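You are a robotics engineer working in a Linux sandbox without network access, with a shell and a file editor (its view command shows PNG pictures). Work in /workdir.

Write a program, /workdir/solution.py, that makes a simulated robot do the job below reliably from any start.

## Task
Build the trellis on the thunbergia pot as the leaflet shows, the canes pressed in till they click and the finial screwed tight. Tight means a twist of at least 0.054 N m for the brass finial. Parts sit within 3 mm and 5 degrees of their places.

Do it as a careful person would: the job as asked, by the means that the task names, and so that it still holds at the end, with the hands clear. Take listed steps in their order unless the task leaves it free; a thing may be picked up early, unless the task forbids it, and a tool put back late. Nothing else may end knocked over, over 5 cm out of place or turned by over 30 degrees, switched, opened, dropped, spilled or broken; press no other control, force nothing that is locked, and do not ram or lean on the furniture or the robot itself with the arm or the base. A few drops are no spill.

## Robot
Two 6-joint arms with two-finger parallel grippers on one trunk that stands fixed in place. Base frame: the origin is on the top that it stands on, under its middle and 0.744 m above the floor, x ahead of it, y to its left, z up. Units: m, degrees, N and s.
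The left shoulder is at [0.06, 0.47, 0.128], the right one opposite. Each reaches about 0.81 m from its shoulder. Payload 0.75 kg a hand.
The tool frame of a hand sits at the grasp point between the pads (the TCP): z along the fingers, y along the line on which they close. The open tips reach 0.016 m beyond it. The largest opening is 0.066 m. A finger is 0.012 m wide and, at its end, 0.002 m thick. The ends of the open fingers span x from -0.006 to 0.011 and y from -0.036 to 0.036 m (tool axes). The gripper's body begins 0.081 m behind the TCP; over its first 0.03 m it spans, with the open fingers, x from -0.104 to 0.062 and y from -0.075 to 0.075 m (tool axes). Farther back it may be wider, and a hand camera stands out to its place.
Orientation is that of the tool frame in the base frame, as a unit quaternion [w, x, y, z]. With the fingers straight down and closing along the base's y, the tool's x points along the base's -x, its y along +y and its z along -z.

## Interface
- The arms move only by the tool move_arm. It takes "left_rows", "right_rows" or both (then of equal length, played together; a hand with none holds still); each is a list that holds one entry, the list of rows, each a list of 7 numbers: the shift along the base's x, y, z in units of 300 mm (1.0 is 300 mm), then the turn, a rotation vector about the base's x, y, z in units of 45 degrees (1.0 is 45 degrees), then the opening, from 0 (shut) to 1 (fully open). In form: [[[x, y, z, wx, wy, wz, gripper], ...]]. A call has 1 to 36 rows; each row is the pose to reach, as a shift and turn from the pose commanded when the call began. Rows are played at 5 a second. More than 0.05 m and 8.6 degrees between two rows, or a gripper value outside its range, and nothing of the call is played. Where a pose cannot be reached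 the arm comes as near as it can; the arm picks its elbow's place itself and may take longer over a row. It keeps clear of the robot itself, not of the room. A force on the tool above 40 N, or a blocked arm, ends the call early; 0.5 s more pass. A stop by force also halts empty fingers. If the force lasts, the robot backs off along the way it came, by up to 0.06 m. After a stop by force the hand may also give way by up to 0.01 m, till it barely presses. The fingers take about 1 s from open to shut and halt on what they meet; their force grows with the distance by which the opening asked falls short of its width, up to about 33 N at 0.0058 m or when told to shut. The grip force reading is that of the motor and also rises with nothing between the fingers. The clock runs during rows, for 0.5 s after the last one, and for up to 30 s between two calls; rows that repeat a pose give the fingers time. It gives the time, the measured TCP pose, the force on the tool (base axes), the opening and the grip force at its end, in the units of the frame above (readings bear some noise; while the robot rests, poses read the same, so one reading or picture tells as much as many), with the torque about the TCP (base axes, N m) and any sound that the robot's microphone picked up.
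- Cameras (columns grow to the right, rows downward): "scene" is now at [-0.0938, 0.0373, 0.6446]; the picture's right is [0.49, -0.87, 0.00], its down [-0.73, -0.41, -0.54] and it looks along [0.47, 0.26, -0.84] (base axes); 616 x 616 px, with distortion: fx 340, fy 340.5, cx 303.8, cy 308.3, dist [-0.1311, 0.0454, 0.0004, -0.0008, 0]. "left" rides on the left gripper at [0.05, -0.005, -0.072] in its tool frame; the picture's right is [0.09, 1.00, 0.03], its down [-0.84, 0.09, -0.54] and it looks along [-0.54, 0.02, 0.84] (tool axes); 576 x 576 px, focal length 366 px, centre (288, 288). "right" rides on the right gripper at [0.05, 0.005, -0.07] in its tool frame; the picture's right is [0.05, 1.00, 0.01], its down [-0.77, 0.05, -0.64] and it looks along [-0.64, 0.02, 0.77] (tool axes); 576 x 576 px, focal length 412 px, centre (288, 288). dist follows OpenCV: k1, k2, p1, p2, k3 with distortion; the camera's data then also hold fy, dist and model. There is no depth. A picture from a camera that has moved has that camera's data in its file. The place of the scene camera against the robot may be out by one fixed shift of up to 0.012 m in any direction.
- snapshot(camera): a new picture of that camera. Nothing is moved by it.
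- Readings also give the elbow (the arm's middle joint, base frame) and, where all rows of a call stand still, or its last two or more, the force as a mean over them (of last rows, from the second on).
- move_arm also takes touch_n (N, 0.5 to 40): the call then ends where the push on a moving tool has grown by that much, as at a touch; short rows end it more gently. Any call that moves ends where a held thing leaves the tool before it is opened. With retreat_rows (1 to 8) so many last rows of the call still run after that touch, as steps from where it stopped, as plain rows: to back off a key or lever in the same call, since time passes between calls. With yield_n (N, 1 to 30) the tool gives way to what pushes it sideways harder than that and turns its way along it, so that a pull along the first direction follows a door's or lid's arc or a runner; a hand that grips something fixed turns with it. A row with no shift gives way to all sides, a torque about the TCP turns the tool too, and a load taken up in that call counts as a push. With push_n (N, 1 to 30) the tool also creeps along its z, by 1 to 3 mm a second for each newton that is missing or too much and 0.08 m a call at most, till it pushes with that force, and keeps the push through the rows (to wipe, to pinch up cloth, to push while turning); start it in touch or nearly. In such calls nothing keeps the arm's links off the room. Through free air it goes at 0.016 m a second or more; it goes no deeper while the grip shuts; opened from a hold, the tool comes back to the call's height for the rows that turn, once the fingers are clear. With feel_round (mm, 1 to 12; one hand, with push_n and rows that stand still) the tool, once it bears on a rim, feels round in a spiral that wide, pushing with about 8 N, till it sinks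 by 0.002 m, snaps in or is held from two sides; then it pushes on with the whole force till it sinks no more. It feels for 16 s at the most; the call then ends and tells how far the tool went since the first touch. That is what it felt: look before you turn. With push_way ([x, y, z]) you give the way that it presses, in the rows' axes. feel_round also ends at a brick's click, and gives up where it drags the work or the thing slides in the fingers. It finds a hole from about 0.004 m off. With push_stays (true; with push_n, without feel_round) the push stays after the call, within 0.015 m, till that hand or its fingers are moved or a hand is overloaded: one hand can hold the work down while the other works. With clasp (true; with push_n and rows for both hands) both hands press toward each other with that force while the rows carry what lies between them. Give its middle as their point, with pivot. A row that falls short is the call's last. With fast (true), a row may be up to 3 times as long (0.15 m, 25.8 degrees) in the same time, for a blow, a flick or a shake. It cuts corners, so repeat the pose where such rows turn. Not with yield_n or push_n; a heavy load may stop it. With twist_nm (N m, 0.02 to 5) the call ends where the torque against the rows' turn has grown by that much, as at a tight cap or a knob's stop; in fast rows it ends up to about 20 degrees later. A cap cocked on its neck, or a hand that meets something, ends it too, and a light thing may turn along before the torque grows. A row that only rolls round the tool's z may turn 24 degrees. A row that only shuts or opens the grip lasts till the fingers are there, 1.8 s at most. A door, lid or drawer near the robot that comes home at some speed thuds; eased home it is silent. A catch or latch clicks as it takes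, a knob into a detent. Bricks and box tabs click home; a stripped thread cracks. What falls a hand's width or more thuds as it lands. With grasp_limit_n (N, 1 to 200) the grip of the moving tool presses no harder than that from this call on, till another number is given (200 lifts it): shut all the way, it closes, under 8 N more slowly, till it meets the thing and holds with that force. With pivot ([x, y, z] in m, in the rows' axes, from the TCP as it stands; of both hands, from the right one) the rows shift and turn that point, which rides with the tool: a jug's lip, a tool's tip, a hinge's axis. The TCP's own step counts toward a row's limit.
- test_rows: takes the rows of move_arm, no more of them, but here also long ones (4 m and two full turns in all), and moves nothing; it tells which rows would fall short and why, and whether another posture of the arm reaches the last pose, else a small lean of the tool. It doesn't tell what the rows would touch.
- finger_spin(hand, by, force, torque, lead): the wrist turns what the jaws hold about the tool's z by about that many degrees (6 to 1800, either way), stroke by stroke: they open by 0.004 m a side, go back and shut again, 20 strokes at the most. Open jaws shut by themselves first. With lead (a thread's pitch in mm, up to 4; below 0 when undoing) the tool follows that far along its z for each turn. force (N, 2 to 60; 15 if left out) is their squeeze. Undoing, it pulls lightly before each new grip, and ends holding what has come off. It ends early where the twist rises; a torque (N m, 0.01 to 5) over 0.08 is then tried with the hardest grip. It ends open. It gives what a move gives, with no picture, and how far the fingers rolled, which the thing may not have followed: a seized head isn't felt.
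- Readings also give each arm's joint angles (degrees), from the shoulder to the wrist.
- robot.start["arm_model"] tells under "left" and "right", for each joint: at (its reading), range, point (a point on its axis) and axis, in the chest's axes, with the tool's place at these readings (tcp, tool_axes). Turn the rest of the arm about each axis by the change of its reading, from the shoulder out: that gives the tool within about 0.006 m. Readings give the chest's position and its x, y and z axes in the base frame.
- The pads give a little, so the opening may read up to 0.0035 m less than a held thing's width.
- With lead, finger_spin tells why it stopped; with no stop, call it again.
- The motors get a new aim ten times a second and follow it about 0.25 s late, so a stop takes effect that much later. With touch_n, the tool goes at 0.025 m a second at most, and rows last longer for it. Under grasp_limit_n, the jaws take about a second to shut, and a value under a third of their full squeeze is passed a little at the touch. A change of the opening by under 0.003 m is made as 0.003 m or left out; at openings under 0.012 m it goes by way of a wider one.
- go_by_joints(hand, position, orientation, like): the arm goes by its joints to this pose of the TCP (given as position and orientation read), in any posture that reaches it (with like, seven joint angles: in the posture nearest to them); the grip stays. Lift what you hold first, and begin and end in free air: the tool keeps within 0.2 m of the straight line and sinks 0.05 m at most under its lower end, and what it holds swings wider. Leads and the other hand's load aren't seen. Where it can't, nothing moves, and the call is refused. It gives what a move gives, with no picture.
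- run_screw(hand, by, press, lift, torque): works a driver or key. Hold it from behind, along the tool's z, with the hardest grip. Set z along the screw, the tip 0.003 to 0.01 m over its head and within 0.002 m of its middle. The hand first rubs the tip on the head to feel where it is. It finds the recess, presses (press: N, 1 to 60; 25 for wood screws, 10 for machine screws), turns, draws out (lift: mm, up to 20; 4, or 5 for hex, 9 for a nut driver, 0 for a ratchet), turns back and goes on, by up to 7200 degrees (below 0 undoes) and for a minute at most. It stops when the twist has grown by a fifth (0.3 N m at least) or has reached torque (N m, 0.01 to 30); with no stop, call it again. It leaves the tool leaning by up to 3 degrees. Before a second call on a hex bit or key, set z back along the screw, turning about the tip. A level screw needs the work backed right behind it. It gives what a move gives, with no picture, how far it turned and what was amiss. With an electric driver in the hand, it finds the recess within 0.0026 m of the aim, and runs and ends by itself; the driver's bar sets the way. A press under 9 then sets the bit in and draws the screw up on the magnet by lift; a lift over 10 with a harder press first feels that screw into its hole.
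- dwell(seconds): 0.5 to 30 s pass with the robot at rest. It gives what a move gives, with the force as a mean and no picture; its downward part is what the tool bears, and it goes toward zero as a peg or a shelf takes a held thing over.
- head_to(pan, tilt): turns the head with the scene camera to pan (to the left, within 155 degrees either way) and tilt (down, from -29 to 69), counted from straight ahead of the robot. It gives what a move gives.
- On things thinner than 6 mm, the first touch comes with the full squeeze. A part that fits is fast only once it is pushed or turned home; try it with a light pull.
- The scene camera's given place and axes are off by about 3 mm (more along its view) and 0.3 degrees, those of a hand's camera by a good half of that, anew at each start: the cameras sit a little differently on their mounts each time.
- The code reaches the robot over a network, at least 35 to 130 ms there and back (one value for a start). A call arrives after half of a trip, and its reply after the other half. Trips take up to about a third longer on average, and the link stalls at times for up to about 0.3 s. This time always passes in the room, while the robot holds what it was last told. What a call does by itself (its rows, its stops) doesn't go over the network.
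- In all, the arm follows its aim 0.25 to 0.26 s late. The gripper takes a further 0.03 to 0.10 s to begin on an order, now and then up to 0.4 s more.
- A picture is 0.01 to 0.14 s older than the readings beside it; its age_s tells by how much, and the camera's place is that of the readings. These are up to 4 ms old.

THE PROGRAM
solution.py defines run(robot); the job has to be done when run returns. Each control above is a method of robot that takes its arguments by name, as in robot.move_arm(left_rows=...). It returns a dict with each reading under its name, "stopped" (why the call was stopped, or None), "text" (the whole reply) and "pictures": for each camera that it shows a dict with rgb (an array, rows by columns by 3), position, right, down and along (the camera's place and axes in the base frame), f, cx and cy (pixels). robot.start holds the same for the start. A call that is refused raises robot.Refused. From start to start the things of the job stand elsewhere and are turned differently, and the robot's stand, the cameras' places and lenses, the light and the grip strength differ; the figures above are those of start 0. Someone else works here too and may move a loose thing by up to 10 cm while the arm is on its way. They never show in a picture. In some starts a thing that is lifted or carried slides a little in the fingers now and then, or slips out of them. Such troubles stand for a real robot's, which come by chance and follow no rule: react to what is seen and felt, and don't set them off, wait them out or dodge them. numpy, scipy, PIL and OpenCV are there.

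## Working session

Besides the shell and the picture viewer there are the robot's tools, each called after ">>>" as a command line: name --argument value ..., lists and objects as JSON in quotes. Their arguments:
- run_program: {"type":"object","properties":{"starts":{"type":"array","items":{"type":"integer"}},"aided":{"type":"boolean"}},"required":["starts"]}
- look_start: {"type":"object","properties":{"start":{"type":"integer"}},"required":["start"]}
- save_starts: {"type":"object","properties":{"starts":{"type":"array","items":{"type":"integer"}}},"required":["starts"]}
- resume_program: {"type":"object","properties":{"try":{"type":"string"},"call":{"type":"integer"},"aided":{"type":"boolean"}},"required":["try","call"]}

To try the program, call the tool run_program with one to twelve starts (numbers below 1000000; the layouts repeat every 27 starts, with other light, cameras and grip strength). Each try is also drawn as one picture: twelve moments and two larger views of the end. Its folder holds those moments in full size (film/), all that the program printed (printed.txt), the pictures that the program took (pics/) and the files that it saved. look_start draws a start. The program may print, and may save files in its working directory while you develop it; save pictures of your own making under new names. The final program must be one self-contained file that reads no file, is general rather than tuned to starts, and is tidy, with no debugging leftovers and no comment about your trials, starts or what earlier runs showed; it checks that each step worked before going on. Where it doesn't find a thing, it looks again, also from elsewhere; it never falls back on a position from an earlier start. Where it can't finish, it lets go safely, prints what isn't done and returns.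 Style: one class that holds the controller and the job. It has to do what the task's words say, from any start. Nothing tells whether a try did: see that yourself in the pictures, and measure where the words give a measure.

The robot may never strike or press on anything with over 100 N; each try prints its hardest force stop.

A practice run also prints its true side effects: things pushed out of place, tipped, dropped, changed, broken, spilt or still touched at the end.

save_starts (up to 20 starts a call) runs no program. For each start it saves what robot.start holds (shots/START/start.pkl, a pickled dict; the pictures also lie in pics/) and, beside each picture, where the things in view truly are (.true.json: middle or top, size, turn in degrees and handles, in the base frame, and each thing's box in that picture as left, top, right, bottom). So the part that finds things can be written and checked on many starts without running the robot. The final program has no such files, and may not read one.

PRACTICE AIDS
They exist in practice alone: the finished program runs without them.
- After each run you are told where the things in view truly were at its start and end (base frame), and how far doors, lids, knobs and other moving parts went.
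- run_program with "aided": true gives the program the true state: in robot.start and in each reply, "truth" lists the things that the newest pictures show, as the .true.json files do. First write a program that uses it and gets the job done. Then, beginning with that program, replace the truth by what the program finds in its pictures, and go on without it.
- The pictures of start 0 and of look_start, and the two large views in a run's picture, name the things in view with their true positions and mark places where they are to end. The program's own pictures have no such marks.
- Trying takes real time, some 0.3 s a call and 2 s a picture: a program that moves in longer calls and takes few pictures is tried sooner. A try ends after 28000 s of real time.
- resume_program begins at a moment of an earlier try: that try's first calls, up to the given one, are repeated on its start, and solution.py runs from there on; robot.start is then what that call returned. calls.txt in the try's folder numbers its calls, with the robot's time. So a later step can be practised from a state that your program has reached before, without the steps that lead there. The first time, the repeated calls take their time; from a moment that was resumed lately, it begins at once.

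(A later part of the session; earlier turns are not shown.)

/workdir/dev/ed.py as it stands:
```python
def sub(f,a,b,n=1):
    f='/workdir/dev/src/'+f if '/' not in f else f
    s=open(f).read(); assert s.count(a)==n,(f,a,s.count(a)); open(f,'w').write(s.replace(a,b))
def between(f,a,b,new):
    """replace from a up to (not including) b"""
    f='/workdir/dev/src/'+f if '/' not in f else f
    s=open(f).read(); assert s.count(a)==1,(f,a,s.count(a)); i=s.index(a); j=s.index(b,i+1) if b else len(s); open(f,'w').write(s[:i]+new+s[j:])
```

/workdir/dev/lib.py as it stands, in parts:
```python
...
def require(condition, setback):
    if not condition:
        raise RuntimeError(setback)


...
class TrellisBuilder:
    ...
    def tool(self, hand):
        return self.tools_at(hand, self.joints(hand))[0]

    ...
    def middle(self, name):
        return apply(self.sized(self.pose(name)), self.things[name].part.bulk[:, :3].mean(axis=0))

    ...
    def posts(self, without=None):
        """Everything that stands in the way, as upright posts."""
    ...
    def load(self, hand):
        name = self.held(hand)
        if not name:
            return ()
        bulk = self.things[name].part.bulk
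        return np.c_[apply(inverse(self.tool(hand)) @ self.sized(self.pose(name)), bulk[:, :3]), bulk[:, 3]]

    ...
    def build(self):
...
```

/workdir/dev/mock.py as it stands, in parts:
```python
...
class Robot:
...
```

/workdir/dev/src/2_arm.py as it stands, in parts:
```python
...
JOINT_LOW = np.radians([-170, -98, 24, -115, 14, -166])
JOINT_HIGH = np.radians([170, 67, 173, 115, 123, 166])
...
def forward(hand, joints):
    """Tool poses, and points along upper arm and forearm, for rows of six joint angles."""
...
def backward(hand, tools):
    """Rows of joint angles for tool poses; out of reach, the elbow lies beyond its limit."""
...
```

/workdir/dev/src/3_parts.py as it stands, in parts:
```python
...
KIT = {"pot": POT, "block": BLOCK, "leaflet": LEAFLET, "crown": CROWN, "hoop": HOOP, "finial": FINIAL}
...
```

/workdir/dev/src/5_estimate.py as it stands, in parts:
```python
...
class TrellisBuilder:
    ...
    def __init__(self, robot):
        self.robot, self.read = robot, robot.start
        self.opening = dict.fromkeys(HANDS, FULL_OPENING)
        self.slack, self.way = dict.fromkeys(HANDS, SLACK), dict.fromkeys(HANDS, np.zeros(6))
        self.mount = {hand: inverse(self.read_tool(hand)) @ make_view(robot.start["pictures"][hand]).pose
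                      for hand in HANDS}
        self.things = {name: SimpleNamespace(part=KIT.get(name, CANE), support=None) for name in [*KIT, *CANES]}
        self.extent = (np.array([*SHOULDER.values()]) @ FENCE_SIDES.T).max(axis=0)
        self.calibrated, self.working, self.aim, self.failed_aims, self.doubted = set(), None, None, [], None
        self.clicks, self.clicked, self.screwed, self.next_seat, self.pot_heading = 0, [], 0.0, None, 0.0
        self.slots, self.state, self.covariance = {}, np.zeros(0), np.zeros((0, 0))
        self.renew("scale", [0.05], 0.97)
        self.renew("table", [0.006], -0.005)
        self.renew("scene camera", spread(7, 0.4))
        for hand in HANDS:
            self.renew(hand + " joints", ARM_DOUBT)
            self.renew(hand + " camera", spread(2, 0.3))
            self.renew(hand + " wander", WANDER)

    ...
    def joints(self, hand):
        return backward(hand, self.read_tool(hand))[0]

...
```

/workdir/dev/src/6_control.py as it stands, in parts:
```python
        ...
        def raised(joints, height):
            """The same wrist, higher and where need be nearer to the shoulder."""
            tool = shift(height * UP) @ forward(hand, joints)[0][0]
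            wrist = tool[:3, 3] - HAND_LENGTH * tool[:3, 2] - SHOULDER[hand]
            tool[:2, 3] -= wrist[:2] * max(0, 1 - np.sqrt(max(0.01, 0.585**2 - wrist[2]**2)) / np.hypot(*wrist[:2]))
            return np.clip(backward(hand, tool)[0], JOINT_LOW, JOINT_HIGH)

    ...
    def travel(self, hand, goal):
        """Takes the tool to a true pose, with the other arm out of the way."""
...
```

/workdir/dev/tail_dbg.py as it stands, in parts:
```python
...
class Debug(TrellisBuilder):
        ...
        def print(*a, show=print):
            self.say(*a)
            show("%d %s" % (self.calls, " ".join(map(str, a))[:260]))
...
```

```bash
cd /workdir/dev && cat src/6_control.py
```

```text
    # Moving

    def call(self, control, **arguments):
        before = {hand: self.joints(hand) for hand in HANDS}
        self.read = getattr(self.robot, control)(**arguments)
        self.clicks += any(sound in self.read["text"] for sound in ("snap", "click"))
        for hand in HANDS:
            gone, held = np.linalg.norm(self.joints(hand) - before[hand]), self.held(hand)
            self.fade(hand + " wander", WANDER, np.exp(-gone / 0.7))
            if held and self.read[hand + "_opening"] < 0.002:
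                self.lose(held)
                raise RuntimeError(f"the {held} slipped out of the {hand} hand")
            if held and gone > 0.001:
                self.loosen(held, spread([0.2, 0.02, 0.3], [0.05, 0.4, 0.05]))
        return self.read

    def play(self, hand, tools, start=None, **options):
        """Plays read poses as rows that count from the present reading."""
        start, tools = self.read_tool(hand) if start is None else start, np.array(tools)
        turns = Rotation.from_matrix(tools[:, :3, :3] @ start[:3, :3].T).as_rotvec(degrees=True)
        rows = np.c_[(tools[:, :3, 3] - start[:3, 3]) / 0.3, turns / 45,
                     np.full(len(tools), self.opening[hand] / FULL_OPENING)]
        reply = self.call("move_arm", **{hand + "_rows": [rows.tolist()]}, **options)
        require(not reply["stopped"], f"the {hand} arm was stopped: {reply['stopped']}")
        require("out of reach" not in reply["text"], f"the {hand} arm fell short of its aim")

    def follow(self, hand, waypoints, step=0.03):
        """Goes through rows of joint angles.

        Friction keeps each joint short of its command, so one that turns back first takes up that slack.
        """
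        first, slack, former = self.joints(hand), self.slack[hand], self.way[hand]
        here, way, path = first, former, [first + slack * former]
        for waypoint in waypoints:
            before, way = way, np.where(abs(waypoint - here) > 0.0005, np.sign(waypoint - here), way)
            for goal in (here, waypoint)[int((way == before).all()):]:
                path += list(between(hand, path[-1], goal + slack * way, 0.03 if goal is here else step))
            here = waypoint
        self.way[hand], tools = np.zeros(6), forward(hand, path + path[-1:] * 2)[0]
        for start in range(0, len(tools) - 1, 21):
            self.play(hand, tools[start + 1:start + 22], tools[start])
        if abs(here - first).max() < 0.3:
            overshoot = (self.joints(hand) - here).clip(-0.01, 0.01) * (way - former)
            self.slack[hand] = (slack - overshoot / 12).clip(SLACK / 3, 3 * SLACK)
        self.way[hand] = way

    def line(self, hand, goal, step=0.015):
        """Moves the tool straight to a true pose nearby."""
        start = self.tool(hand)
        change = to_vector(inverse(start) @ goal)
        shares = np.linspace(0, 1, 2 + int(np.linalg.norm(change[:3]) / step))[1:]
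        joints = self.joints_for(hand, np.array([start @ from_vector(share * change) for share in shares]))
        self.follow(hand, joints[margins(joints) > -4])

    def rise(self, hand, height):
        self.line(hand, shift(height * UP) @ self.tool(hand))

    def back_off(self, hand):
        self.line(hand, self.tool(hand) @ shift(0, 0, -0.045))

    def settle(self, hand, goal, point=(0, 0, 0), within=0.0006):
        """Moves on until a point of the tool lies where the goal pose has it."""
        for move in range(7):
            self.line(hand, goal)
            miss = np.linalg.norm((apply(self.tool(hand), point) - apply(goal, point)) * [1, 1, 0.4])
            if miss < within + 0.0001 * move:
                break
        require(miss < within + 0.003, f"the {hand} hand doesn't get to its aim")

    def set_opening(self, hand, opening):
        self.opening[hand] = opening
        self.play(hand, [self.read_tool(hand)] * 2)

    def push(self, hand, force, seconds=2.0, **options):
        self.way[hand] = np.zeros(6)
        self.play(hand, [self.read_tool(hand)] * int(5 * seconds), push_n=force, push_way=[0, 0, -1], **options)

    # Planning

    def posts(self, without=None):
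        """Everything that stands in the way, as upright posts."""
        rows = [[0, 0, 10, -1, self.table], MAST, ARM_BASES]
        for name, thing in self.things.items():
            if self.base(name) == "table" and name != without:
                bulk = thing.part.bulk[-1:] if thing.part is CANE and lean(self.pose(name)) < 10 else thing.part.bulk
                points, radii = apply(self.sized(self.pose(name)), bulk[:, :3]), self.scale * bulk[:, 3]
                rows.append(np.c_[points[:, :2], radii, -np.ones(len(bulk)), points[:, 2] + radii])
        return np.vstack(rows)

    def room(self, hand, joints, posts, opening, load=()):
        """The least gap between the arm, with the balls of its load, and the posts, for rows of joint angles.

        Walls aren't seen, so the hand also keeps within a fence around the places where the kit has stood.
        """
        tools, limbs = forward(hand, joints + joint_errors(joints, self.value(hand + " joints")))
        bulk = np.vstack([hand_balls(opening), *load])
        points = bulk[:, :3] @ np.swapaxes(tools[:, :3, :3], 1, 2) + tools[:, None, :3, 3]
        fence = ((self.extent + FENCE_MARGIN - points @ FENCE_SIDES.T).min(axis=2) - bulk[:, 3]).min(axis=1)
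        return np.minimum(fence, gaps(np.hstack([points, limbs]), np.r_[bulk[:, 3], LIMB_RADII], posts))

    def load(self, hand):
        name = self.held(hand)
        if not name:
            return ()
        bulk = self.things[name].part.bulk
        return np.c_[apply(inverse(self.tool(hand)) @ self.sized(self.pose(name)), bulk[:, :3]), bulk[:, 3]]

    def rate(self, hand, tools, posts, opening, lead=0.045):
        """A cost for each tool pose; infinite unless the arm can be there, and above and behind it by lead."""
        joints = np.array([self.joints_for(hand, poses)
                           for poses in (tools, shift(lead * UP) @ tools, tools @ shift(-lead * UP))])
        margin = margins(joints).min(axis=0)
        able = (margin > 0) & (abs(joints - joints[0]).max(axis=(0, 2)) < 0.8)
        room = np.zeros(len(tools))
        for rows in joints[::-1] if lead else joints[:1]:
            room[able] = self.room(hand, rows[able], posts, opening)
            able &= room > 0.0005
        costs = np.full(len(tools), np.inf)
        costs[able] = (3 * np.exp(-room[able] / 0.005) + 2 * np.exp(-margin[able] / 8)
                       + 3 * np.exp(-(np.degrees(joints[0, able, 4]) - 14) / 12))
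        for failed, aim in self.failed_aims:
            costs += 2 * (failed == hand) * np.exp(-(((tools - aim) / [0.7, 0.7, 0.7, 0.1])**2).sum(axis=(1, 2)))
        return np.where(costs < 8, costs, np.inf)

    def best(self, hand, tools, costs):
        """The index of the tool pose that costs least, the way to it included."""
        require(np.isfinite(costs).any(), f"the {hand} arm finds no pose for its next move")
        return (costs + 0.2 * abs(self.joints_for(hand, tools) - self.joints(hand)).max(axis=1)).argmin()

    def route(self, hand, goal):
        """Waypoints to these joint angles that keep the arm and its load clear of everything."""
        start, posts, load = self.joints(hand), self.posts(), self.load(hand)
        opening = max(self.opening[hand], self.read[hand + "_opening"])
        ends = self.room(hand, np.array([start, goal]), posts, opening, load)

        def raised(joints, height):
            """The same wrist, higher and where need be nearer to the shoulder."""
            tool = shift(height * UP) @ forward(hand, joints)[0][0]
            wrist = tool[:3, 3] - HAND_LENGTH * tool[:3, 2] - SHOULDER[hand]
            tool[:2, 3] -= wrist[:2] * max(0, 1 - np.sqrt(max(0.01, 0.585**2 - wrist[2]**2)) / np.hypot(*wrist[:2]))
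            return np.clip(backward(hand, tool)[0], JOINT_LOW, JOINT_HIGH)

        def shortfall(waypoints):
            path = np.vstack([between(hand, a, b, 0.015) for a, b in zip([start] + waypoints, waypoints)])
            tools = forward(hand, np.vstack([start, path]))[0][:, :3, 3]
            gone = np.cumsum(np.linalg.norm(np.diff(tools, axis=0), axis=1))
            wanted = np.minimum(0.035, np.minimum(ends[0] + 0.3 * gone, ends[1] + 0.3 * (gone[-1] - gone)) - 0.003)
            return (wanted - self.room(hand, path, posts, opening, load)).max()

        options = [[goal]] + [[raised(start, up), raised(goal, down), goal] for up, down in sorted(
            ((up, down) for up in (0.03, 0.08, 0.16, 0.25) for down in (0.03, 0.08, 0.16, 0.25)), key=sum)]
        high = [np.r_[joints[0], np.radians([-25, 75]), joints[3:]] for joints in (start, goal)]
        options += [[raised(start, up), *high, raised(goal, up), goal] for up in (0.04, 0.1, 0.2)]
        best = np.inf, None
        for waypoints in options:
            best = min(best, (shortfall(waypoints), waypoints), key=lambda pair: pair[0])
            if best[0] <= 0:
                break
        return best[1]

    def travel(self, hand, goal):
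        """Takes the tool to a true pose, with the other arm out of the way."""
        if self.working not in (None, hand):
            self.park(self.working)
        self.working, self.aim = hand, (hand, goal)
        joints = self.joints_for(hand, goal)[0]
        require(margins(joints) > -4, f"the {hand} arm doesn't reach its aim")
        self.follow(hand, self.route(hand, joints))

    def park(self, hand):
        folded = np.radians([[swing, -40, 105, 0, 112, 0] for swing in (0, -15, 15, -30, 30)])
        room = self.room(hand, folded, self.posts(), FULL_OPENING, self.load(hand))
        goal = folded[room.clip(max=0.06).argmax()]
        if abs(goal - self.joints(hand)).max() > 0.1:
            self.follow(hand, self.route(hand, goal))
        self.working = None if self.working == hand else self.working

    def viewpoints(self, hand, point, distance, slant=0):
        """Tool poses from which the hand's camera sees a point, and costs that favour this distance and slant."""
        angles, tilts, extras = np.mgrid[0:360:15, 0:61:15, 0:0.19:0.06].reshape(3, -1)
        tools = np.array([shift(point) @ turn("z", angle) @ from_above(tilt) @ shift(-CAMERA_IN_TOOL - far * SIGHT_LINE)
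                          for angle, tilt, far in zip(angles, tilts, distance + extras)])
        costs = self.rate(hand, tools, self.posts() + [0, 0, 0.025, 0, 0.025], FULL_OPENING, 0.0)
        rays = np.linspace(point, tools[:, :3, 3] + tools[:, :3, :3] @ CAMERA_IN_TOOL, 11, axis=1)[:, 3:]
        return tools, costs + abs(tilts - slant) / 30 + 12 * extras + 2 * (gaps(rays, 0.01, self.posts()) < 0)

    def switch_cost(self, hand):
        return 0.3 * (hand != self.working) + 0.5 * (hand not in self.calibrated)

    def grip_costs(self, name, poses, grips, spare):
        """For each hand, pose, grip and spin, the cost of holding a thing there, the jaws opening by spare."""
        part = self.things[name].part
        tools = np.reshape(poses, (-1, 1, 1, 4, 4)) @ np.array(
            [[turn("z", spin) @ shift(self.scale * way.hold) @ way.tool for spin in part.spins] for way in grips])
        level = abs(tools[..., 2, 1]) < abs(tools[..., 2, 1]).min(axis=2, keepdims=True) + 0.1
        costs = np.full((len(HANDS), *level.shape), np.inf)
        for hand, own in zip(HANDS, costs):
            own[level] = self.rate(hand, tools[level], self.posts(name), self.scale * part.width + spare)
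        return costs

    def placing_costs(self, name, poses):
        """For each hand, pose and grip, the cost of putting a thing there."""
        grips = self.things[name].part.grips
        return self.grip_costs(name, poses, grips, RELEASE_SPARE).min(axis=3) + [way.cost for way in grips]

    def taking_costs(self, name, grips):
        """For each hand, grip and spin, the cost of taking a thing from where it is."""
        costs = self.grip_costs(name, self.pose(name), grips, TAKE_SPARE)[:, 0]
        return costs + np.array([self.switch_cost(hand) for hand in HANDS])[:, None, None]

    def stopovers(self, name, seat):
        """Free poses of a thing on the table, their costs by hand and grip, and the cost of going on to its seat."""
        part = self.things[name].part
        spots = np.mgrid[-0.1:0.7:0.05, -0.5:0.6:0.05, :1].reshape(3, -1).T + self.table * UP
        size = np.linalg.norm(apply(part.rest, part.bulk[:, :3])[:, :2], axis=1).max()
        free = gaps(spots[:, None], size, self.posts(name)[1:])
        spots = spots[(spots @ FENCE_SIDES.T < self.extent).all(axis=1) & (free > 0.045)]
        poses = np.array([shift(spot) @ turn("z", angle) @ self.resting(part)
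                          for spot in spots for angle in range(0, 360, 45)])
        costs = self.placing_costs(name, poses)
        return poses, costs, (costs + self.placing_costs(name, seat)).min(axis=(0, 2))
```

```bash
cd /workdir/dev && cat src/7_survey.py src/8_job.py
```

```text
    # Finding things

    def find(self, camera, view, name, support, poses, deviations):
        """Notes a thing at the one of these poses where its outline fits best, if it fits at any."""
        fits = []
        for pose in poses:
            self.put(name, support, pose, deviations)
            fits.append(self.match(camera, view, name))
        found, pose = max(zip(fits, poses), key=lambda pair: pair[0].merit)
        if found.merit < self.things[name].part.sure:
            self.things[name].support = None
            return False
        # A place on the table was guessed from this same picture, so the guess itself tells nothing.
        self.put(name, support, pose, deviations + (support == "table") * spread([50, 50, 0], 0))
        self.learn(camera, view, name, found)
        self.extent = np.maximum(self.extent, FENCE_SIDES @ self.middle(name))
        return True

    def sightings(self, camera, view, part, height=0.0):
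        """The likeliest places of a part at this height over the table, as (merit, pose)."""
        floor = self.sized(shift((self.table + self.scale * height) * UP))
        return scan(view, self.camera(camera, view), part, floor, self.screens(camera, view))

    def vacant(self, pose):
        return all(np.linalg.norm((self.pose(name) - pose)[:3, 3]) > 0.02 for name in filter(self.base, CANES))

    def search(self, camera, view):
        """Looks in one picture for everything that is lost."""
        for name in self.lost():
            if name == "leaflet":
                for merit, pose in self.sightings(camera, view, LEAFLET)[:1]:
                    if merit > LEAFLET.sure:
                        self.put(name, "table", pose, np.zeros(6))
            else:
                any(self.find(camera, view, name, *guess) for guess in self.guesses(camera, view, self.things[name].part))

    def guesses(self, camera, view, part):
        """Where a lost part may be, the likeliest first, as (support, poses, deviations)."""
        seat = self.next_seat
        if seat and seat.part is part and self.base(seat.support) and self.vacant(self.pose_of(seat)):
            yield seat.support, [self.pose_of(seat)], PERCHED
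        if part is CANE and self.base("block"):
            for hole in filter(self.vacant, map(shift, apply(self.sized(self.pose("block")), BLOCK_HOLES))):
                yield "block", [hole], IN_BLOCK
        for _, pose in self.sightings(camera, view, part):
            angles = (0, -20, 20, 160, 180, 200) if lean(part.rest) > 30 else (0, -5, 5)
            if part is POT:
                pose = pose @ turn("z", 90 * round((self.pot_heading - heading(pose[:3, 0])) / 90))
            yield "table", [pose @ turn("z", angle) @ self.resting(part) for angle in angles], ON_TABLE

    def look_at(self, point, distance, slant=0):
        """Takes the camera of the free hand that gets there best to a point; gives that hand and its view."""
        options = {hand: self.viewpoints(hand, point, distance, slant) for hand in HANDS if not self.held(hand)}
        hand = min(options, key=lambda hand: options[hand][1].min() + self.switch_cost(hand))
        tool = options[hand][0][self.best(hand, *options[hand])]
        self.calibrate(hand)
        self.opening[hand] = FULL_OPENING
        self.travel(hand, tool)
        return hand, self.look(hand)

    def outlooks(self):
        """More and more views of the table: from the turned head, then from the hands."""
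        pan, tilt = self.robot.start["head pan, tilt"]
        for aside, down in ((-35, 66), (35, 66), (0, tilt)):
            self.call("head_to", pan=pan + aside, tilt=down)
            self.search("scene", self.look("scene"))
        for name in filter(self.base, ("pot", "block")):
            for way in around(4):
                if self.lost():
                    with suppress(RuntimeError):
                        self.search(*self.look_at(self.pose(name)[:3, 3] + 0.15 * way, 0.3))

    def lost(self):
        return [name for name, thing in self.things.items() if not thing.support]

    def survey(self):
        """Takes both arms out of the way, checks where the loose things are and finds the lost ones."""
        for hand in sorted(HANDS, key=lambda hand: hand != self.working):
            self.park(hand)
        view = self.look("scene")
        for name, thing in self.things.items():
            if name != "leaflet" and (thing.support in LOOSE or name == self.doubted and self.base(name)):
                self.loosen(name, spread([2, 2, 0], [0, 0, 2]) if thing.support in LOOSE else PERCHED)
                if not self.measure("scene", view, name):
                    self.lose(name)
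        self.doubted = None
        self.search("scene", view)
        if self.lost():
            self.outlooks()

    def calibrate(self, hand):
        """Looks at the pot with the wrist rolled three ways, which tells the errors of this arm and its camera."""
        rolls = [np.inf]
        for distance in (0.27, 0.22, 0.2) if hand not in self.calibrated else ():
            require(self.base("pot"), "the pot isn't found")
            tools, costs = self.viewpoints(hand, apply(self.pose("pot"), SOCKET_TOP * self.scale * UP), distance)
            fresh = abs(self.joints_for(hand, tools)[:, 5:] - rolls).min(axis=1).clip(max=1.1)
            self.opening[hand] = FULL_OPENING
            self.travel(hand, tools[self.best(hand, tools, costs - 4 * fresh)])
            self.observe(hand, "pot")
            rolls.append(self.joints(hand)[5])
        self.calibrated.add(hand)

    def inspect(self, name):
        """Tells from close by how a lying thing is turned."""
        hand, view = self.look_at(self.middle(name), 0.2)
        middle = shift(self.middle(name))
        poses = [middle @ turn("z", angle) @ inverse(middle) @ self.pose(name) for angle in range(0, 360, 30)]
        require(self.find(hand, view, name, "table", poses, ON_TABLE), f"the {name} doesn't show where it was")

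    # Handling

    def reach_for(self, name, grips, onward):
        """Puts the open fingers around a thing in the way that costs least, with the onward costs by hand and grip."""
        part = self.things[name].part
        costs = self.taking_costs(name, grips) + onward[:, :, None]
        require(np.isfinite(costs).any(), f"no hand gets at the {name}")
        side, way, spin = np.unravel_index(costs.argmin(), costs.shape)
        hand, hold = HANDS[side], turn("z", part.spins[spin]) @ shift(self.scale * grips[way].hold)

        def goal(behind):
            return self.pose(name) @ hold @ grips[way].tool @ shift(0, 0, -behind)

        self.calibrate(hand)
        self.opening[hand] = self.scale * part.width + TAKE_SPARE
        self.travel(hand, goal(0.05))
        self.loosen(name, spread([2, 2, 0], [0, 0, 2]))
        self.observe(hand, name)
        self.settle(hand, goal(0.04), within=0.002)
        self.line(hand, goal(0))
        self.measure(hand, self.look(hand), name)
        self.settle(hand, goal(0), within=0.001)
        return hand, hold

    def take(self, name, onward):
        part = self.things[name].part
        hand, hold = self.reach_for(name, part.grips, onward)
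        self.set_opening(hand, 0.0)
        require(0.8 < self.read[hand + "_opening"] / (self.scale * part.width) < 1.2, f"the fingers missed the {name}")
        held = inverse(self.tool(hand)) @ self.pose(name) @ hold
        # The pads have centred the part and laid its axis flat between them.
        held[:3, :3] = Rotation.align_vectors(held[:3, 2] * [1, 0, 1], held[:3, 2])[0].as_matrix() @ held[:3, :3]
        held[1, 3] = 0
        self.put(name, hand, self.tool(hand) @ held @ inverse(hold), spread([1, 0.2, 1], [0.6, 2, 1]))
        self.rise(hand, 0.045)
        self.observe(hand)

    def carrying_costs(self, hand, poses):
        """Poses of the held thing, spun about its axis; the tool's poses for them; their costs."""
        name = self.held(hand)
        spun = (np.reshape(poses, (-1, 1, 4, 4)) @ [turn("z", spin) for spin in self.things[name].part.spins])
        tools = spun @ inverse(self.pose(name)) @ self.tool(hand)
        level, costs = abs(tools[..., 2, 1]) < 0.15, np.full(spun.shape[:2], np.inf)
        costs[level] = self.rate(hand, tools[level], self.posts(), self.read[hand + "_opening"] + RELEASE_SPARE)
        return spun, tools, costs

    def fetch(self, name, seat):
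        """Gets a thing into a hand that can bring it to its seat, if need be by way of a free place on the table."""
        for _ in range(3):
            if self.base(name) == "table":
                if lean(self.pose(name)) > 30:
                    self.inspect(name)
                onward = self.placing_costs(name, self.pose_of(seat))[:, 0]
                if np.isinf(self.taking_costs(name, self.things[name].part.grips).min(axis=2) + onward).all():
                    _, costs, later = self.stopovers(name, self.pose_of(seat))
                    onward = (costs + later[:, None]).min(axis=1)
                self.take(name, onward)
            hand = self.base(name)
            require(hand, f"the {name} isn't found")
            if np.isfinite(self.carrying_costs(hand, self.pose_of(seat))[2]).any():
                return hand
            self.lay_down(hand, seat)
        raise RuntimeError(f"no hand gets the {name} to its seat")

    def lay_down(self, hand, seat):
        """Puts the held thing on the table, where it can best be taken to its seat from."""
        name = self.held(hand)
        poses, _, later = self.stopovers(name, self.pose_of(seat))
        spun, tools, costs = self.carrying_costs(hand, poses)
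        pose = spun.reshape(-1, 4, 4)[self.best(hand, tools.reshape(-1, 4, 4), (costs + later.clip(max=30)[:, None]).ravel())]
        self.travel(hand, self.holding(hand, pose, 0.04))
        self.observe(hand)
        self.settle(hand, self.holding(hand, pose, 0.006), within=0.002)
        self.line(hand, self.holding(hand, pose, -0.002), step=0.004)
        self.push(hand, 4, 1.4)
        self.release(hand, "table", pose, ON_TABLE)

    def holding(self, hand, pose, height):
        """The tool's pose that has the held thing at a height over a pose."""
        return shift(height * UP) @ pose @ inverse(self.pose(self.held(hand))) @ self.tool(hand)

    def release(self, hand, support, pose, deviations):
        name = self.held(hand)
        self.put(name, support, pose, deviations)
        self.set_opening(hand, self.scale * self.things[name].part.width + RELEASE_SPARE)
        self.back_off(hand)
        self.renew(hand + " wander", WANDER)

    def pose_of(self, seat):
        return self.pose(seat.support) @ shift(self.scale * seat.place)

    def offset(self, name, seat):
        """How far a thing is beside and above its seat, and by how much it leans."""
        local = inverse(self.pose_of(seat)) @ self.pose(name)
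        return np.hypot(*local[:2, 3]), local[2, 3], lean(local)

    def sits(self, name, seat, above):
        return self.base(name) == "table" and all(np.abs(self.offset(name, seat)) < (0.003, above, 4))

    def place(self, name, seat):
        """Lowers a thing into or onto its seat, and lets go of it once it has gone far enough."""
        hand = self.fetch(name, seat)
        _, tools, costs = self.carrying_costs(hand, self.pose_of(seat))
        spin = turn("z", seat.part.spins[self.best(hand, tools[0], costs[0])])
        clear = self.scale * seat.depth + 0.0035

        def goal(height):
            return self.holding(hand, self.pose_of(seat) @ spin, height)

        self.travel(hand, goal(clear + 0.025))
        self.loosen("pot", spread([0.7, 0.7, 0], [0, 0, 0.5]))
        for height, within in ((clear + 0.012, 0.0015), (clear, 0.0006)):
            self.observe(hand, *seat.guides)
            self.settle(hand, goal(height), (inverse(self.tool(hand)) @ self.pose(name))[:3, 3], within)
        self.line(hand, goal(seat.short), step=0.004)
        self.push(hand, seat.force)
        self.loosen(hand + " wander", FLEX)
        self.observe(hand, *seat.guides)
        require(self.offset(name, seat)[1] < (seat.short + self.scale * seat.depth) / 2 + 0.001, f"the {name} didn't go in")
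        self.release(hand, seat.support, self.pose(name), PERCHED)
        self.observe(hand, *seat.guides, name)

    def press(self, name, force):
        """Presses on the top of a cane with the shut fingertips."""
        tilts = np.repeat([0, 10, 20, 30, 40], 24)
        tips = np.array([turn("z", 15 * index) @ from_above(tilt) @ shift(-PAD_MIDDLE - 0.0035 * (tilt > 0), 0, -FINGER_REACH)
                         for index, tilt in enumerate(tilts)])

        def over(height):
            return shift(apply(self.pose(name), self.scale * CANE_LENGTH * UP) + height * UP)

        costs = {hand: self.rate(hand, over(0.006) @ tips, self.posts(), 0.0, 0.015) + tilts / 15 for hand in HANDS}
        hand = min(HANDS, key=lambda hand: costs[hand].min() + 5 * self.switch_cost(hand))
        tip = tips[self.best(hand, over(0.006) @ tips, costs[hand] / 2)]
        self.calibrate(hand)
        self.opening[hand] = 0.03
        self.travel(hand, over(0.02) @ tip)
        self.observe(hand, name)
        self.set_opening(hand, 0.0)
        self.settle(hand, over(0.003) @ tip)
        self.line(hand, over(-0.002) @ tip)
        self.push(hand, force, 3.0)
        self.rise(hand, 0.02)

    # The job

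    def next_cane(self):
        """The cane for the next seat, chosen so that the later seats can be served too."""
        loose = [name for name in filter(self.base, CANES) if name not in self.clicked]
        require(loose, "no loose cane is found")
        begun = [name for name in loose if self.things[name].support not in LOOSE]
        if begun:
            return begun[0]
        seats = [self.pose("pot") @ shift(self.scale * (seat.place + (seat.support == "hoop") * HOOP_SEAT.place))
                 for seat in CANE_SEATS[len(self.clicked):]]
        placing = self.placing_costs(loose[0], seats[:len(loose)])
        costs = [(self.taking_costs(name, CANE.grips).min(axis=2)[:, None] + placing).min(axis=(0, 2)) for name in loose]
        # A cane that is hemmed in now may be free later, so the next seat's cost counts most.
        return loose[linear_sum_assignment(np.transpose(costs).clip(max=20) * np.c_[[2] + [1] * (len(costs[0]) - 1)])[1][0]]

    def set_cane(self, seat):
        name = self.next_cane()
        if not self.sits(name, seat, 0.008):
            self.place(name, seat)
        for force in (28, 30):
            if self.clicks == len(self.clicked):
                self.press(name, force)
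        require(self.clicks > len(self.clicked), f"the {name} didn't click")
        self.clicked.append(name)
        self.clicks = len(self.clicked)
        self.put(name, seat.support, self.pose_of(seat), np.zeros(6))

    def set_ring(self, name, seat):
        if not self.sits(name, seat, 0.003):
            self.place(name, seat)
        require(self.sits(name, seat, 0.003), f"the {name} doesn't sit right")

    def set_finial(self, seat):
        if not self.sits("finial", seat, THREAD + 0.002):
            self.screwed = 0.0
            self.place("finial", seat)
        self.screw(seat)

    def screw(self, seat):
        hand, _ = self.reach_for("finial", SCREWING_GRIPS, np.array([[way.cost for way in SCREWING_GRIPS]] * 2))
        tool, stops = inverse(self.pose("finial")) @ self.tool(hand), 0
        for _ in range(14):
            reply = self.call("finger_spin", hand=hand, by=360, force=20, lead=1000 * PITCH, torque=TIGHT + 0.021)
            self.way[hand] = np.zeros(6)
            rolled = reply["fingers rolled"]
            self.screwed += rolled
            stops = stops + 1 if reply["stopped"] and (stops == 0 or rolled < 20) else int(bool(reply["stopped"]))
            self.loosen("finial", spread([0.3, 0.3, 1], [0.2, 0.2, 0]))
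            self.loosen("pot", spread([0.7, 0.7, 0], [0, 0, 0.5]))
            self.observe(hand, "finial", "crown")
            if stops == 3:
                break
            self.settle(hand, self.pose("finial") @ tool, within=0.0015)
        self.back_off(hand)
        require(stops == 3, "the finial doesn't get tight")
        hand, view = self.look_at(self.middle("finial"), 0.17, 60)
        self.loosen("finial", spread([0.3, 0.3, 1], [0.2, 0.2, 0]))
        require(self.measure(hand, view, "crown") and self.measure(hand, view, "finial")
                and self.sits("finial", seat, 0.0015), "the finial isn't down on the crown")

    def recover(self):
        """Frees the working hand, and surveys the table."""
        hand = self.working
        if hand:
            self.failed_aims.append(self.aim)
            with suppress(RuntimeError):
                if self.held(hand):
                    self.rise(hand, 0.03)
                else:
                    self.set_opening(hand, max(self.opening[hand], min(FULL_OPENING, self.read[hand + "_opening"] + RELEASE_SPARE)))
                    self.back_off(hand)
            self.renew(hand + " wander", WANDER)
        self.survey()

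    def attempt(self, step, seat):
        """Tries a step, again after each setback; True once it has worked."""
        self.next_seat = seat
        for attempt in range(ATTEMPTS):
            try:
                if attempt or not self.calibrated:
                    self.recover()
                require(self.base(seat.support), f"the {seat.support} isn't found")
                step(seat)
                return True
            except (RuntimeError, self.robot.Refused) as setback:
                print(f"Setback with {seat.title}: {setback}")
        return False

    def build(self):
        steps = ([(self.set_cane, seat) for seat in CANE_SEATS[:4]] + [(partial(self.set_ring, "hoop"), HOOP_SEAT)]
                 + [(self.set_cane, seat) for seat in CANE_SEATS[4:]] + [(partial(self.set_ring, "crown"), CROWN_SEAT)]
                 + [(self.set_finial, FINIAL_SEAT)])
        self.search("scene", make_view(self.robot.start["pictures"]["scene"]))
        while steps and self.attempt(*steps[0]):
            steps.pop(0)
        for hand in HANDS:
            with suppress(RuntimeError, self.robot.Refused):
                if self.held(hand):
                    self.lay_down(hand, self.next_seat)
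            with suppress(RuntimeError, self.robot.Refused):
                self.park(hand)
        print("Not done: " + "; ".join(seat.title for _, seat in steps) if steps else "The trellis is built.")


def run(robot):
    TrellisBuilder(robot).build()
```

```bash
cd /workdir/dev && cat build.sh tail_dbg.py mock.py ed.py
```

```text
#!/bin/bash
# usage: build.sh [tail files...]  -> /workdir/solution.py ; always also writes dev/lib.py (no tail)
cd /workdir/dev
cat src/[0-9]_*.py > lib.py
cat lib.py "$@" > ../solution.py
python3 -c "import ast;ast.parse(open('../solution.py').read())"


# ================= development hooks (never in the final file)
import pickle as _pk, time as _tm, traceback as _tb
np.set_printoptions(linewidth=200, suppress=True, precision=2)
MM = np.array([1e3] * 3 + [57.3] * 3)
NAMES = {"pot": "thunbergia pot", "hoop": "trellis hoop", "crown": "trellis crown", "finial": "brass finial", "cane": "trellis cane"}


class Debug(TrellisBuilder):
    def __init__(self, robot):
        self.log, self.n, self.lines, self.truth = [], 0, [], robot.start.get("truth")
        self.calls, self.moves, self.next_seat = 0, [], None
        global print
        def print(*a, show=print):
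            self.say(*a)
            show("%d %s" % (self.calls, " ".join(map(str, a))[:260]))
        if "RESUME" in globals():
            import base64, zlib
            blob, self.read = _pk.loads(zlib.decompress(base64.b64decode(RESUME)))
            self.restore(blob)
            self.robot, self.n = robot, 0
        else:
            super().__init__(robot)

    def say(self, *a):
        self.lines.append("%4d %6.1f " % (self.calls, self.read["time"]) + " ".join(str(x) for x in a))

    def call(self, control, **arguments):
        try:
            return super().call(control, **arguments)
        finally:
            r = self.read
            self.calls += 1
            extra = [l for l in r["text"].split("\n") if not l.startswith(("left_", "right_", "time", "chest", "head", "stopped")) and "joints allow" not in l]
            opts = {k: v for k, v in arguments.items() if not k.endswith(("rows", "way"))}
            if r["stopped"] or extra or opts:
                h = "left" if "left_rows" in arguments or arguments.get("hand") == "left" else "right"
                self.say("  call", control, opts, "STOPPED " + r["stopped"] if r["stopped"] else "", "|", " / ".join(extra)[:300], "F", r[h + "_ft_force"], "op", r[h + "_opening"])

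    def look(self, camera):
        r = self.robot.snapshot(camera=camera)
        self.calls += 1
        self.truth = r.get("truth", self.truth)
        v = make_view(r["pictures"][camera])
        self.n += 1
        v.number, v.canvas = self.n, r["pictures"][camera]["rgb"].copy()
        cv2.imwrite("v%03d.jpg" % v.number, v.canvas[..., ::-1], [1, 85])
        self.log.append((self.n, camera, {k: x for k, x in r["pictures"][camera].items() if k != "rgb"},
                         {k: x for k, x in self.read.items() if k not in ("pictures", "text")}, r.get("truth"), self.dump(), r.get("taken")))
        return v

    def dump(self):
        return _pk.dumps({k: v for k, v in self.__dict__.items() if k not in ("robot", "log", "lines", "read", "things", "last", "truth", "moves", "tried", "next_seat")} |
                         {"things": {n: dict(vars(t), part=[k for k, m in globals().items() if m is t.part][0]) for n, t in self.things.items()}})

    def restore(self, blob):
        d = _pk.loads(blob)
        things = d.pop("things")
        self.__dict__.update(d)
        self.things = {n: SimpleNamespace(**dict(t, part=globals()[t["part"]])) for n, t in things.items()}

    def match(self, camera, view, name):
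        self.last = super().match(camera, view, name)
        if getattr(self, "tried", None) is not None:
            self.tried.append(self.last)
        return self.last

    def draw(self, view, f):
        if f.count and hasattr(view, "canvas"):
            for px, gd in zip(f.pixels, f.good):
                cv2.circle(view.canvas, tuple(np.int32(px * 16)), 12, (0, 255, 255) if gd else (255, 0, 0), -1, shift=4)
            cv2.imwrite("v%03d.jpg" % view.number, view.canvas[..., ::-1], [1, 85])

    def measure(self, camera, view, name, *a, **k):
        before = self.seen_from(camera, view, name)
        ok = super().measure(camera, view, name, *a, **k)
        f = self.last
        d = to_vector(inverse(before) @ self.seen_from(camera, view, name)) * MM
        self.say("  v%03d" % getattr(view, "number", 0), camera, name, "ok" if ok else "FAIL", "share %.2f n %d surprise %.1f" % (f.share, f.count, getattr(f, "surprise", -1)), "moved", d.round(1), self.versus(name))
        self.draw(view, f)
        return ok

    def versus(self, name):
        ts = [t for t in self.truth or [] if t["name"] == NAMES.get(name.split()[0])]
        if not ts:
            return ""
        h = {"pot": 0.093, "hoop": HOOP_HEIGHT / 2, "crown": STUD_TOP / 2, "finial": FINIAL_LENGTH / 2, "cane": CANE_LENGTH / 2}[name.split()[0]]
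        c = apply(self.pose(name), h * self.scale * UP)
        t = min(ts, key=lambda t: np.linalg.norm(t["centre"] - c))
        return "| est-truth %s lean %.1f/%s" % (((c - t["centre"]) * 1e3).round(1), lean(self.pose(name)), t["tilt"])

    def settle(self, hand, goal, point=(0, 0, 0), *a, **k):
        self.misses = (goal, point, [])
        try:
            super().settle(hand, goal, point, *a, **k)
        finally:
            trail, self.misses = self.misses[2], None
            self.say("  settle", *trail)

    def follow(self, hand, waypoints, *a, **k):
        rec = [hand, self.joints(hand), self.way[hand], self.slack[hand], np.array(waypoints)]
        super().follow(hand, waypoints, *a, **k)
        self.moves.append(rec + [self.joints(hand), self.way[hand], bool(getattr(self, "misses", None))])

    def line(self, hand, goal, *a, **k):
        ok = super().line(hand, goal, *a, **k)
        if getattr(self, "misses", None):
            self.misses[2].append(((apply(self.tool(hand), self.misses[1]) - apply(goal, self.misses[1])) * 1e3).round(1))
        return ok

    def find(self, camera, view, name, support, poses, deviations):
        self.tried = []
        ok = super().find(camera, view, name, support, poses, deviations)
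        f, self.tried = max(self.tried, key=lambda f: f.merit), None
        if support != "block" or not ok:
            self.say("  v%03d" % getattr(view, "number", 0), camera, "find", name, support, "ok" if ok else "no", "merit %.2f n %d" % (f.merit, f.count), (poses[0][:3, 3] * 1e3).round(), self.versus(name) if ok else "")
        self.draw(view, f)
        return ok

    def recover(self):
        self.say("RECOVER")
        super().recover()

    def attempt(self, step, seat):
        self.say("STEP", seat.title)
        return super().attempt(step, seat)

    def travel(self, hand, goal):
        self.say("  travel", hand, (goal[:3, 3] * 1e3).round(), "tilt %.0f" % (180 - lean(goal)), "q", np.degrees(self.joints_for(hand, goal)[0]).round())
        super().travel(hand, goal)

    def set_opening(self, hand, opening, *a, **k):
        super().set_opening(hand, opening, *a, **k)
        self.say("  opening %.1f -> %.1f" % (opening * 1e3, self.read[hand + "_opening"] * 1e3), self.read[hand + "_gripper_force"])

    def offset(self, name, seat):
        o = super().offset(name, seat)
        if o[0] < 0.03:
            self.say("  offset", name, "%.1f %.1f %.1f" % (o[0] * 1e3, o[1] * 1e3, o[2]))
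        return o

    def finish(self):
        self.say("scale %.4f table %.1f" % (self.scale, self.table * 1e3))
        for h in HANDS:
            self.say(h, "joints", np.degrees(self.value(h + " joints")), "camera", self.value(h + " camera") * MM, "slack", np.degrees(self.slack[h]))
        open("trace.txt", "w").write("\n".join(self.lines) + "\n")
        _pk.dump(self.moves, open("moves.pkl", "wb"))
        _pk.dump(self.log, open("log.pkl", "wb"))


def run(robot):
    b = Debug(robot)
    try:
        experiment(b) if "experiment" in globals() else b.build()
    except Exception:
        b.say(_tb.format_exc())
        print(_tb.format_exc()[-250:])
    b.finish()
"""kinematic mock: plans the whole job on a layout with perfect knowledge"""
import sys,pickle,json,time
from lib import *
np.set_printoptions(suppress=True,precision=2,linewidth=200)
class Robot:
    class Refused(Exception): pass
class M(TrellisBuilder):
    def call(s,control,**a):
        s.read=dict(s.read,text='',stopped=None); s.ncalls+=1
        if control=='finger_spin': s.read.update({'stopped':'the twist at the wrist rose to the torque asked for','fingers rolled':0}); s.screwed=2100; s.put('finial','crown',s.pose_of(FINIAL_SEAT),np.zeros(6))
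        return s.read
    def set_tool(s,hand,q):
        t=forward(hand,q)[0][0]; s.read=dict(s.read); s.read[hand+'_position']=t[:3,3]; s.read[hand+'_orientation']=np.roll(Rotation.from_matrix(t[:3,:3]).as_quat(),1)
    def follow(s,hand,w,*a,**k):
        if len(w): s.set_tool(hand,w[-1])
        if s.opening[hand]>0: s.read[hand+'_opening']=s.opening[hand]
    def route(s,hand,goal):
        w=super().route(hand,goal); path=np.vstack([between(hand,a,b,.015) for a,b in zip([s.joints(hand)]+w,w)])
        r=s.room(hand,path,s.posts(),max(s.opening[hand],s.read[hand+'_opening']),s.load(hand))
        if r.min()<0.003 and r.argmin()>0: s.out.append('[ROUTE %.0f at %d/%d]'%(r.min()*1e3,r.argmin(),len(r)))
        return w
    def set_opening(s,hand,o,*a,**k): s.opening[hand]=o; s.read[hand+'_opening']=max(o,s.grasp); s.grasp=0
    def reach_for(s,name,grips,onward):
        h,hold=super().reach_for(name,grips,onward); s.grasp=s.scale*s.things[name].part.width
        s.out.append('%s:%s%.0f(%.1f)'%(name[:2],h[0].upper(),180-lean(s.tool(h)),s.rate(h,s.tool(h)[None],s.posts(name),s.opening[h])[0])); return h,hold
    def push(s,hand,force,*a,**k):
        n=s.held(hand)
        s.out.append(('>%.0f(%.1f)'%(180-lean(s.tool(hand)),s.rate(hand,s.tool(hand)[None],s.posts(),s.read[hand+'_opening']+.008)[0])) if n else 'p%s%.0f'%(hand[0].upper(),180-lean(s.tool(hand))))
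        s.clicks+=not n
    def look(s,c): return None
    def measure(s,c,v,n): return True if v is None else super().measure(c,v,n)
    def observe(s,*a): pass
    def search(s,c,v):
        if v is None: return
        super().search(c,v)
        if not s.base('leaflet'): s.put('leaflet','table',shift(.54,.37,s.table),np.zeros(6))
        if s.rng:
            for n in ('pot','block','crown','hoop','finial'):
                for _ in range(20 if s.rng.random()<.4 else 0):
                    a=s.rng.random()*6.28; d=shift(np.array([np.cos(a),np.sin(a),0])*s.rng.uniform(.03,.1)); p=d@s.pose(n)
                    b=s.things[n].part.bulk; sup=s.things[n].support; s.things[n].support=None; po=s.posts()[1:]; s.things[n].support=sup
                    if gaps(apply(s.sized(p),b[:,:3])[None]*[1,1,0],b[:,3],po)[0]>.01 and p[0,3]>-.1:
                        s.put(n,'table',p,ON_TABLE); s.extent=np.maximum(s.extent,FENCE_SIDES@s.middle(n)); s.out.append('moved-'+n); break
    def find(s,c,v,*a): return True if v is None else super().find(c,v,*a)
def make(k,seed=0):
    r=Robot(); r.start=pickle.load(open(f'/workdir/shots/{k}/start.pkl','rb')); b=M(r); b.out=[]; b.ncalls=0; b.grasp=0; b.rng=np.random.default_rng(seed*100+k) if seed else None
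    return b
if __name__=='__main__':
  for k in eval(sys.argv[1]):
    b=make(k,int(sys.argv[2]) if sys.argv[2:] else 0); t0=time.process_time()
    import io,contextlib; o=io.StringIO()
    with contextlib.redirect_stdout(o): b.build()
    b.out+=sorted({l[-50:] for l in o.getvalue().split('\n') if l.startswith('Setb')})
    import re; print(k,re.sub(r'ca:(.)(\d)\d?\(0\..\)>\d+\(0\..\) p.\d+ ',r'\1',' '.join(b.out).replace(' >','>')),'%.0fs'%(time.process_time()-t0),flush=True)
def sub(f,a,b,n=1):
    f='/workdir/dev/src/'+f if '/' not in f else f
    s=open(f).read(); assert s.count(a)==n,(f,a,s.count(a)); open(f,'w').write(s.replace(a,b))
def between(f,a,b,new):
    """replace from a up to (not including) b"""
    f='/workdir/dev/src/'+f if '/' not in f else f
    s=open(f).read(); assert s.count(a)==1,(f,a,s.count(a)); i=s.index(a); j=s.index(b,i+1) if b else len(s); open(f,'w').write(s[:i]+new+s[j:])
```

```bash
cd /workdir/dev && cat > e1.py <<'EOF'
from ed import *
between('6_control.py','        def shortfall(waypoints):','    def travel(self','''        def tried(vias):
            """By how much a way falls short of the gap that it should keep, its least gap, and its waypoints."""
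            waypoints = np.vstack([np.clip(vias, JOINT_LOW, JOINT_HIGH), goal])
            path = np.vstack([between(hand, a, b, 0.015) for a, b in zip([start, *waypoints], waypoints)])
            tools = forward(hand, np.vstack([start, path]))[0][:, :3, 3]
            gone = np.cumsum(np.linalg.norm(np.diff(tools, axis=0), axis=1))
            wanted = np.minimum(0.035, np.minimum(ends[0] + 0.3 * gone, ends[1] + 0.3 * (gone[-1] - gone)) - 0.003)
            room = self.room(hand, path, posts, opening, load)
            return (wanted - room).max(), room.min(), waypoints

        options = [np.linspace(start, goal, 4)[1:3]] + [[raised(start, up), raised(goal, down)] for up, down in sorted(
            ((up, down) for up in (0.03, 0.08, 0.16, 0.25) for down in (0.03, 0.08, 0.16, 0.25)), key=sum)]
        high = [np.r_[joints[0], np.radians([-25, 75]), joints[3:]] for joints in (start, goal)]
        options += [[raised(start, up), *high, raised(goal, up)] for up in (0.04, 0.1, 0.2)]
        shortfall, gap, waypoints = tried(options.pop(0))
        for _ in range(300):
            if shortfall <= (0 if options else 0.01):
                break
            nudge = self.chance.normal(0, 0.25 * self.chance.random(), waypoints[:-1].shape)
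            other = tried(options.pop(0) if options else waypoints[:-1] + nudge)
            if other[0] < shortfall:
                shortfall, gap, waypoints = other
        require(gap > min(0.004, *ends) - 0.004, f"the {hand} arm finds no free way")
        return waypoints

''')
sub('6_control.py','return np.clip(backward(hand, tool)[0], JOINT_LOW, JOINT_HIGH)','return backward(hand, tool)[0]')
sub('5_estimate.py','''        self.slots, self.state, self.covariance =''','''        self.chance = np.random.default_rng(0)
        self.slots, self.state, self.covariance =''')
sub('/workdir/dev/mock.py','zip([s.joints(hand)]+w,w)','zip([s.joints(hand),*w],w)')
EOF
python3 e1.py && ./build.sh tail_dbg.py && OMP_NUM_THREADS=1 python3 mock.py "[6,11,24,0]"; cat t32.py
```

```text
6 LLLLho:L0(1.1)>0(1.4) LLLLcr:L0(0.1)>0(0.3) [ROUTE -1 at 29/36] fi:L48(2.0)>42(0.5) fi:L0(0.9) inial on the crown: the left arm finds no free way 13s
11 LLLLho:L0(1.0)>0(1.2) LLLLcr:L0(0.1)>0(0.3) fi:L30(1.5)>60(0.4) fi:L0(0.8) 15s
24 LLLLho:L0(1.0)>0(1.3) LLLLcr:L20(0.2)>20(0.2) fi:R0(1.4)>0(2.1) fi:L48(1.1)>42(0.5) fi:L20(0.7) 15s
0 LLLLho:L0(0.7)>0(1.2) LLLLcr:L10(0.1)>10(0.1) fi:L15(1.5)>15(1.6) fi:L48(0.9)>42(0.5) fi:L0(0.9) 15s
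from replay import *
b,v,c=at(23,6)
for n in CANES: b.lose(n)
p=b.pose('finial'); print(b.middle('finial'),heading(p[:3,2])); p=shift(.0062,.0018,0)@p
for g in FINIAL.grips:
    for sp in (0,180,15,-15,165,195):
        t=p@turn('z',sp)@shift(b.scale*g.hold)@g.tool
        if t[2,2]>.1 or abs(g.tilt)<100: continue
        j=b.joints_for('left',t[None]); po=b.posts('finial')
        print('  ',g.tilt,sp,np.degrees(j[0]).round(),margins(j).round(),[(b.room('left',j,po[a:e],.042)*1e3).round(1)[0] for a,e in ((0,1),(1,3),(3,16),(16,999))],(b.room('left',j,po[1:3],.032)*1e3).round(1),b.rate('left',t[None],po,.042))
```

```bash
cd /workdir/dev && cat > t33.py <<'EOF'
from mock import *
class M2(M):
    def route(s,hand,goal):
        try: w=super().route(hand,goal)
        except RuntimeError as e:
            w=None
        path=np.vstack([between(hand,a,b,.015) for a,b in zip([s.joints(hand),*(w if w is not None else [goal])],w if w is not None else [goal])])
        op=max(s.opening[hand],s.read[hand+'_opening'])
        r=s.room(hand,path,s.posts(),op,s.load(hand))
        if w is None or r.min()<0.003:
            print('FAIL' if w is None else 'tight',np.degrees(s.joints(hand)).round(),np.degrees(goal).round(),s.tool(hand)[:3,3]*1e3,forward(hand,goal)[0][0][:3,3]*1e3,(r*1e3).round(),s.room(hand,np.array([s.joints(hand),goal]),s.posts(),op,s.load(hand))*1e3)
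        if w is None: raise RuntimeError('no way')
        return w
r=Robot(); r.start=pickle.load(open(f'/workdir/shots/6/start.pkl','rb')); b=M2(r); b.out=[]; b.ncalls=0; b.grasp=0; b.rng=None
b.build()
for n in KIT: print(n,b.middle(n))
EOF
OMP_NUM_THREADS=1 python3 t33.py
```

```text
FAIL [  73.  -28.  138.    0.   70. -137.] [ 44.   5. 134.  24.  78.  24.] [117.67 283.33 118.67] [128.51 291.21  46.84] [ 45.  46.  45.  41.  39.  37.  35.  34.  34.  34.  35.  36.  38.  37.  36.  36.  31.  21.  12.   3.  -5. -14. -17. -21. -18. -17. -11. -12.  -7.   2.] [44.35  1.51]
Setback with the finial on the crown: no way
tight [ 84. -28. 138.  -0.  70. 129.] [  42.    9.  132.   26.   82. -159.] [ 79.91 278.36 118.67] [129.34 291.1   46.  ] [45. 44. 41. 38. 36. 35. 34. 34. 31. 25. 20. 16. 14. 15. 15. 16. 18. 22. 26. 29. 24. 19. 14. 11.  8.  6.  3.  1. -0. -1.  0.  0.  1.  0.  1.  2.] [43.79  2.15]
The trellis is built.
pot [0.29 0.16 0.07]
block [ 0.17  0.04 -0.01]
leaflet [0.73 0.16 0.11]
crown [0.29 0.16 0.24]
hoop [0.29 0.16 0.15]
finial [0.29 0.16 0.29]
```

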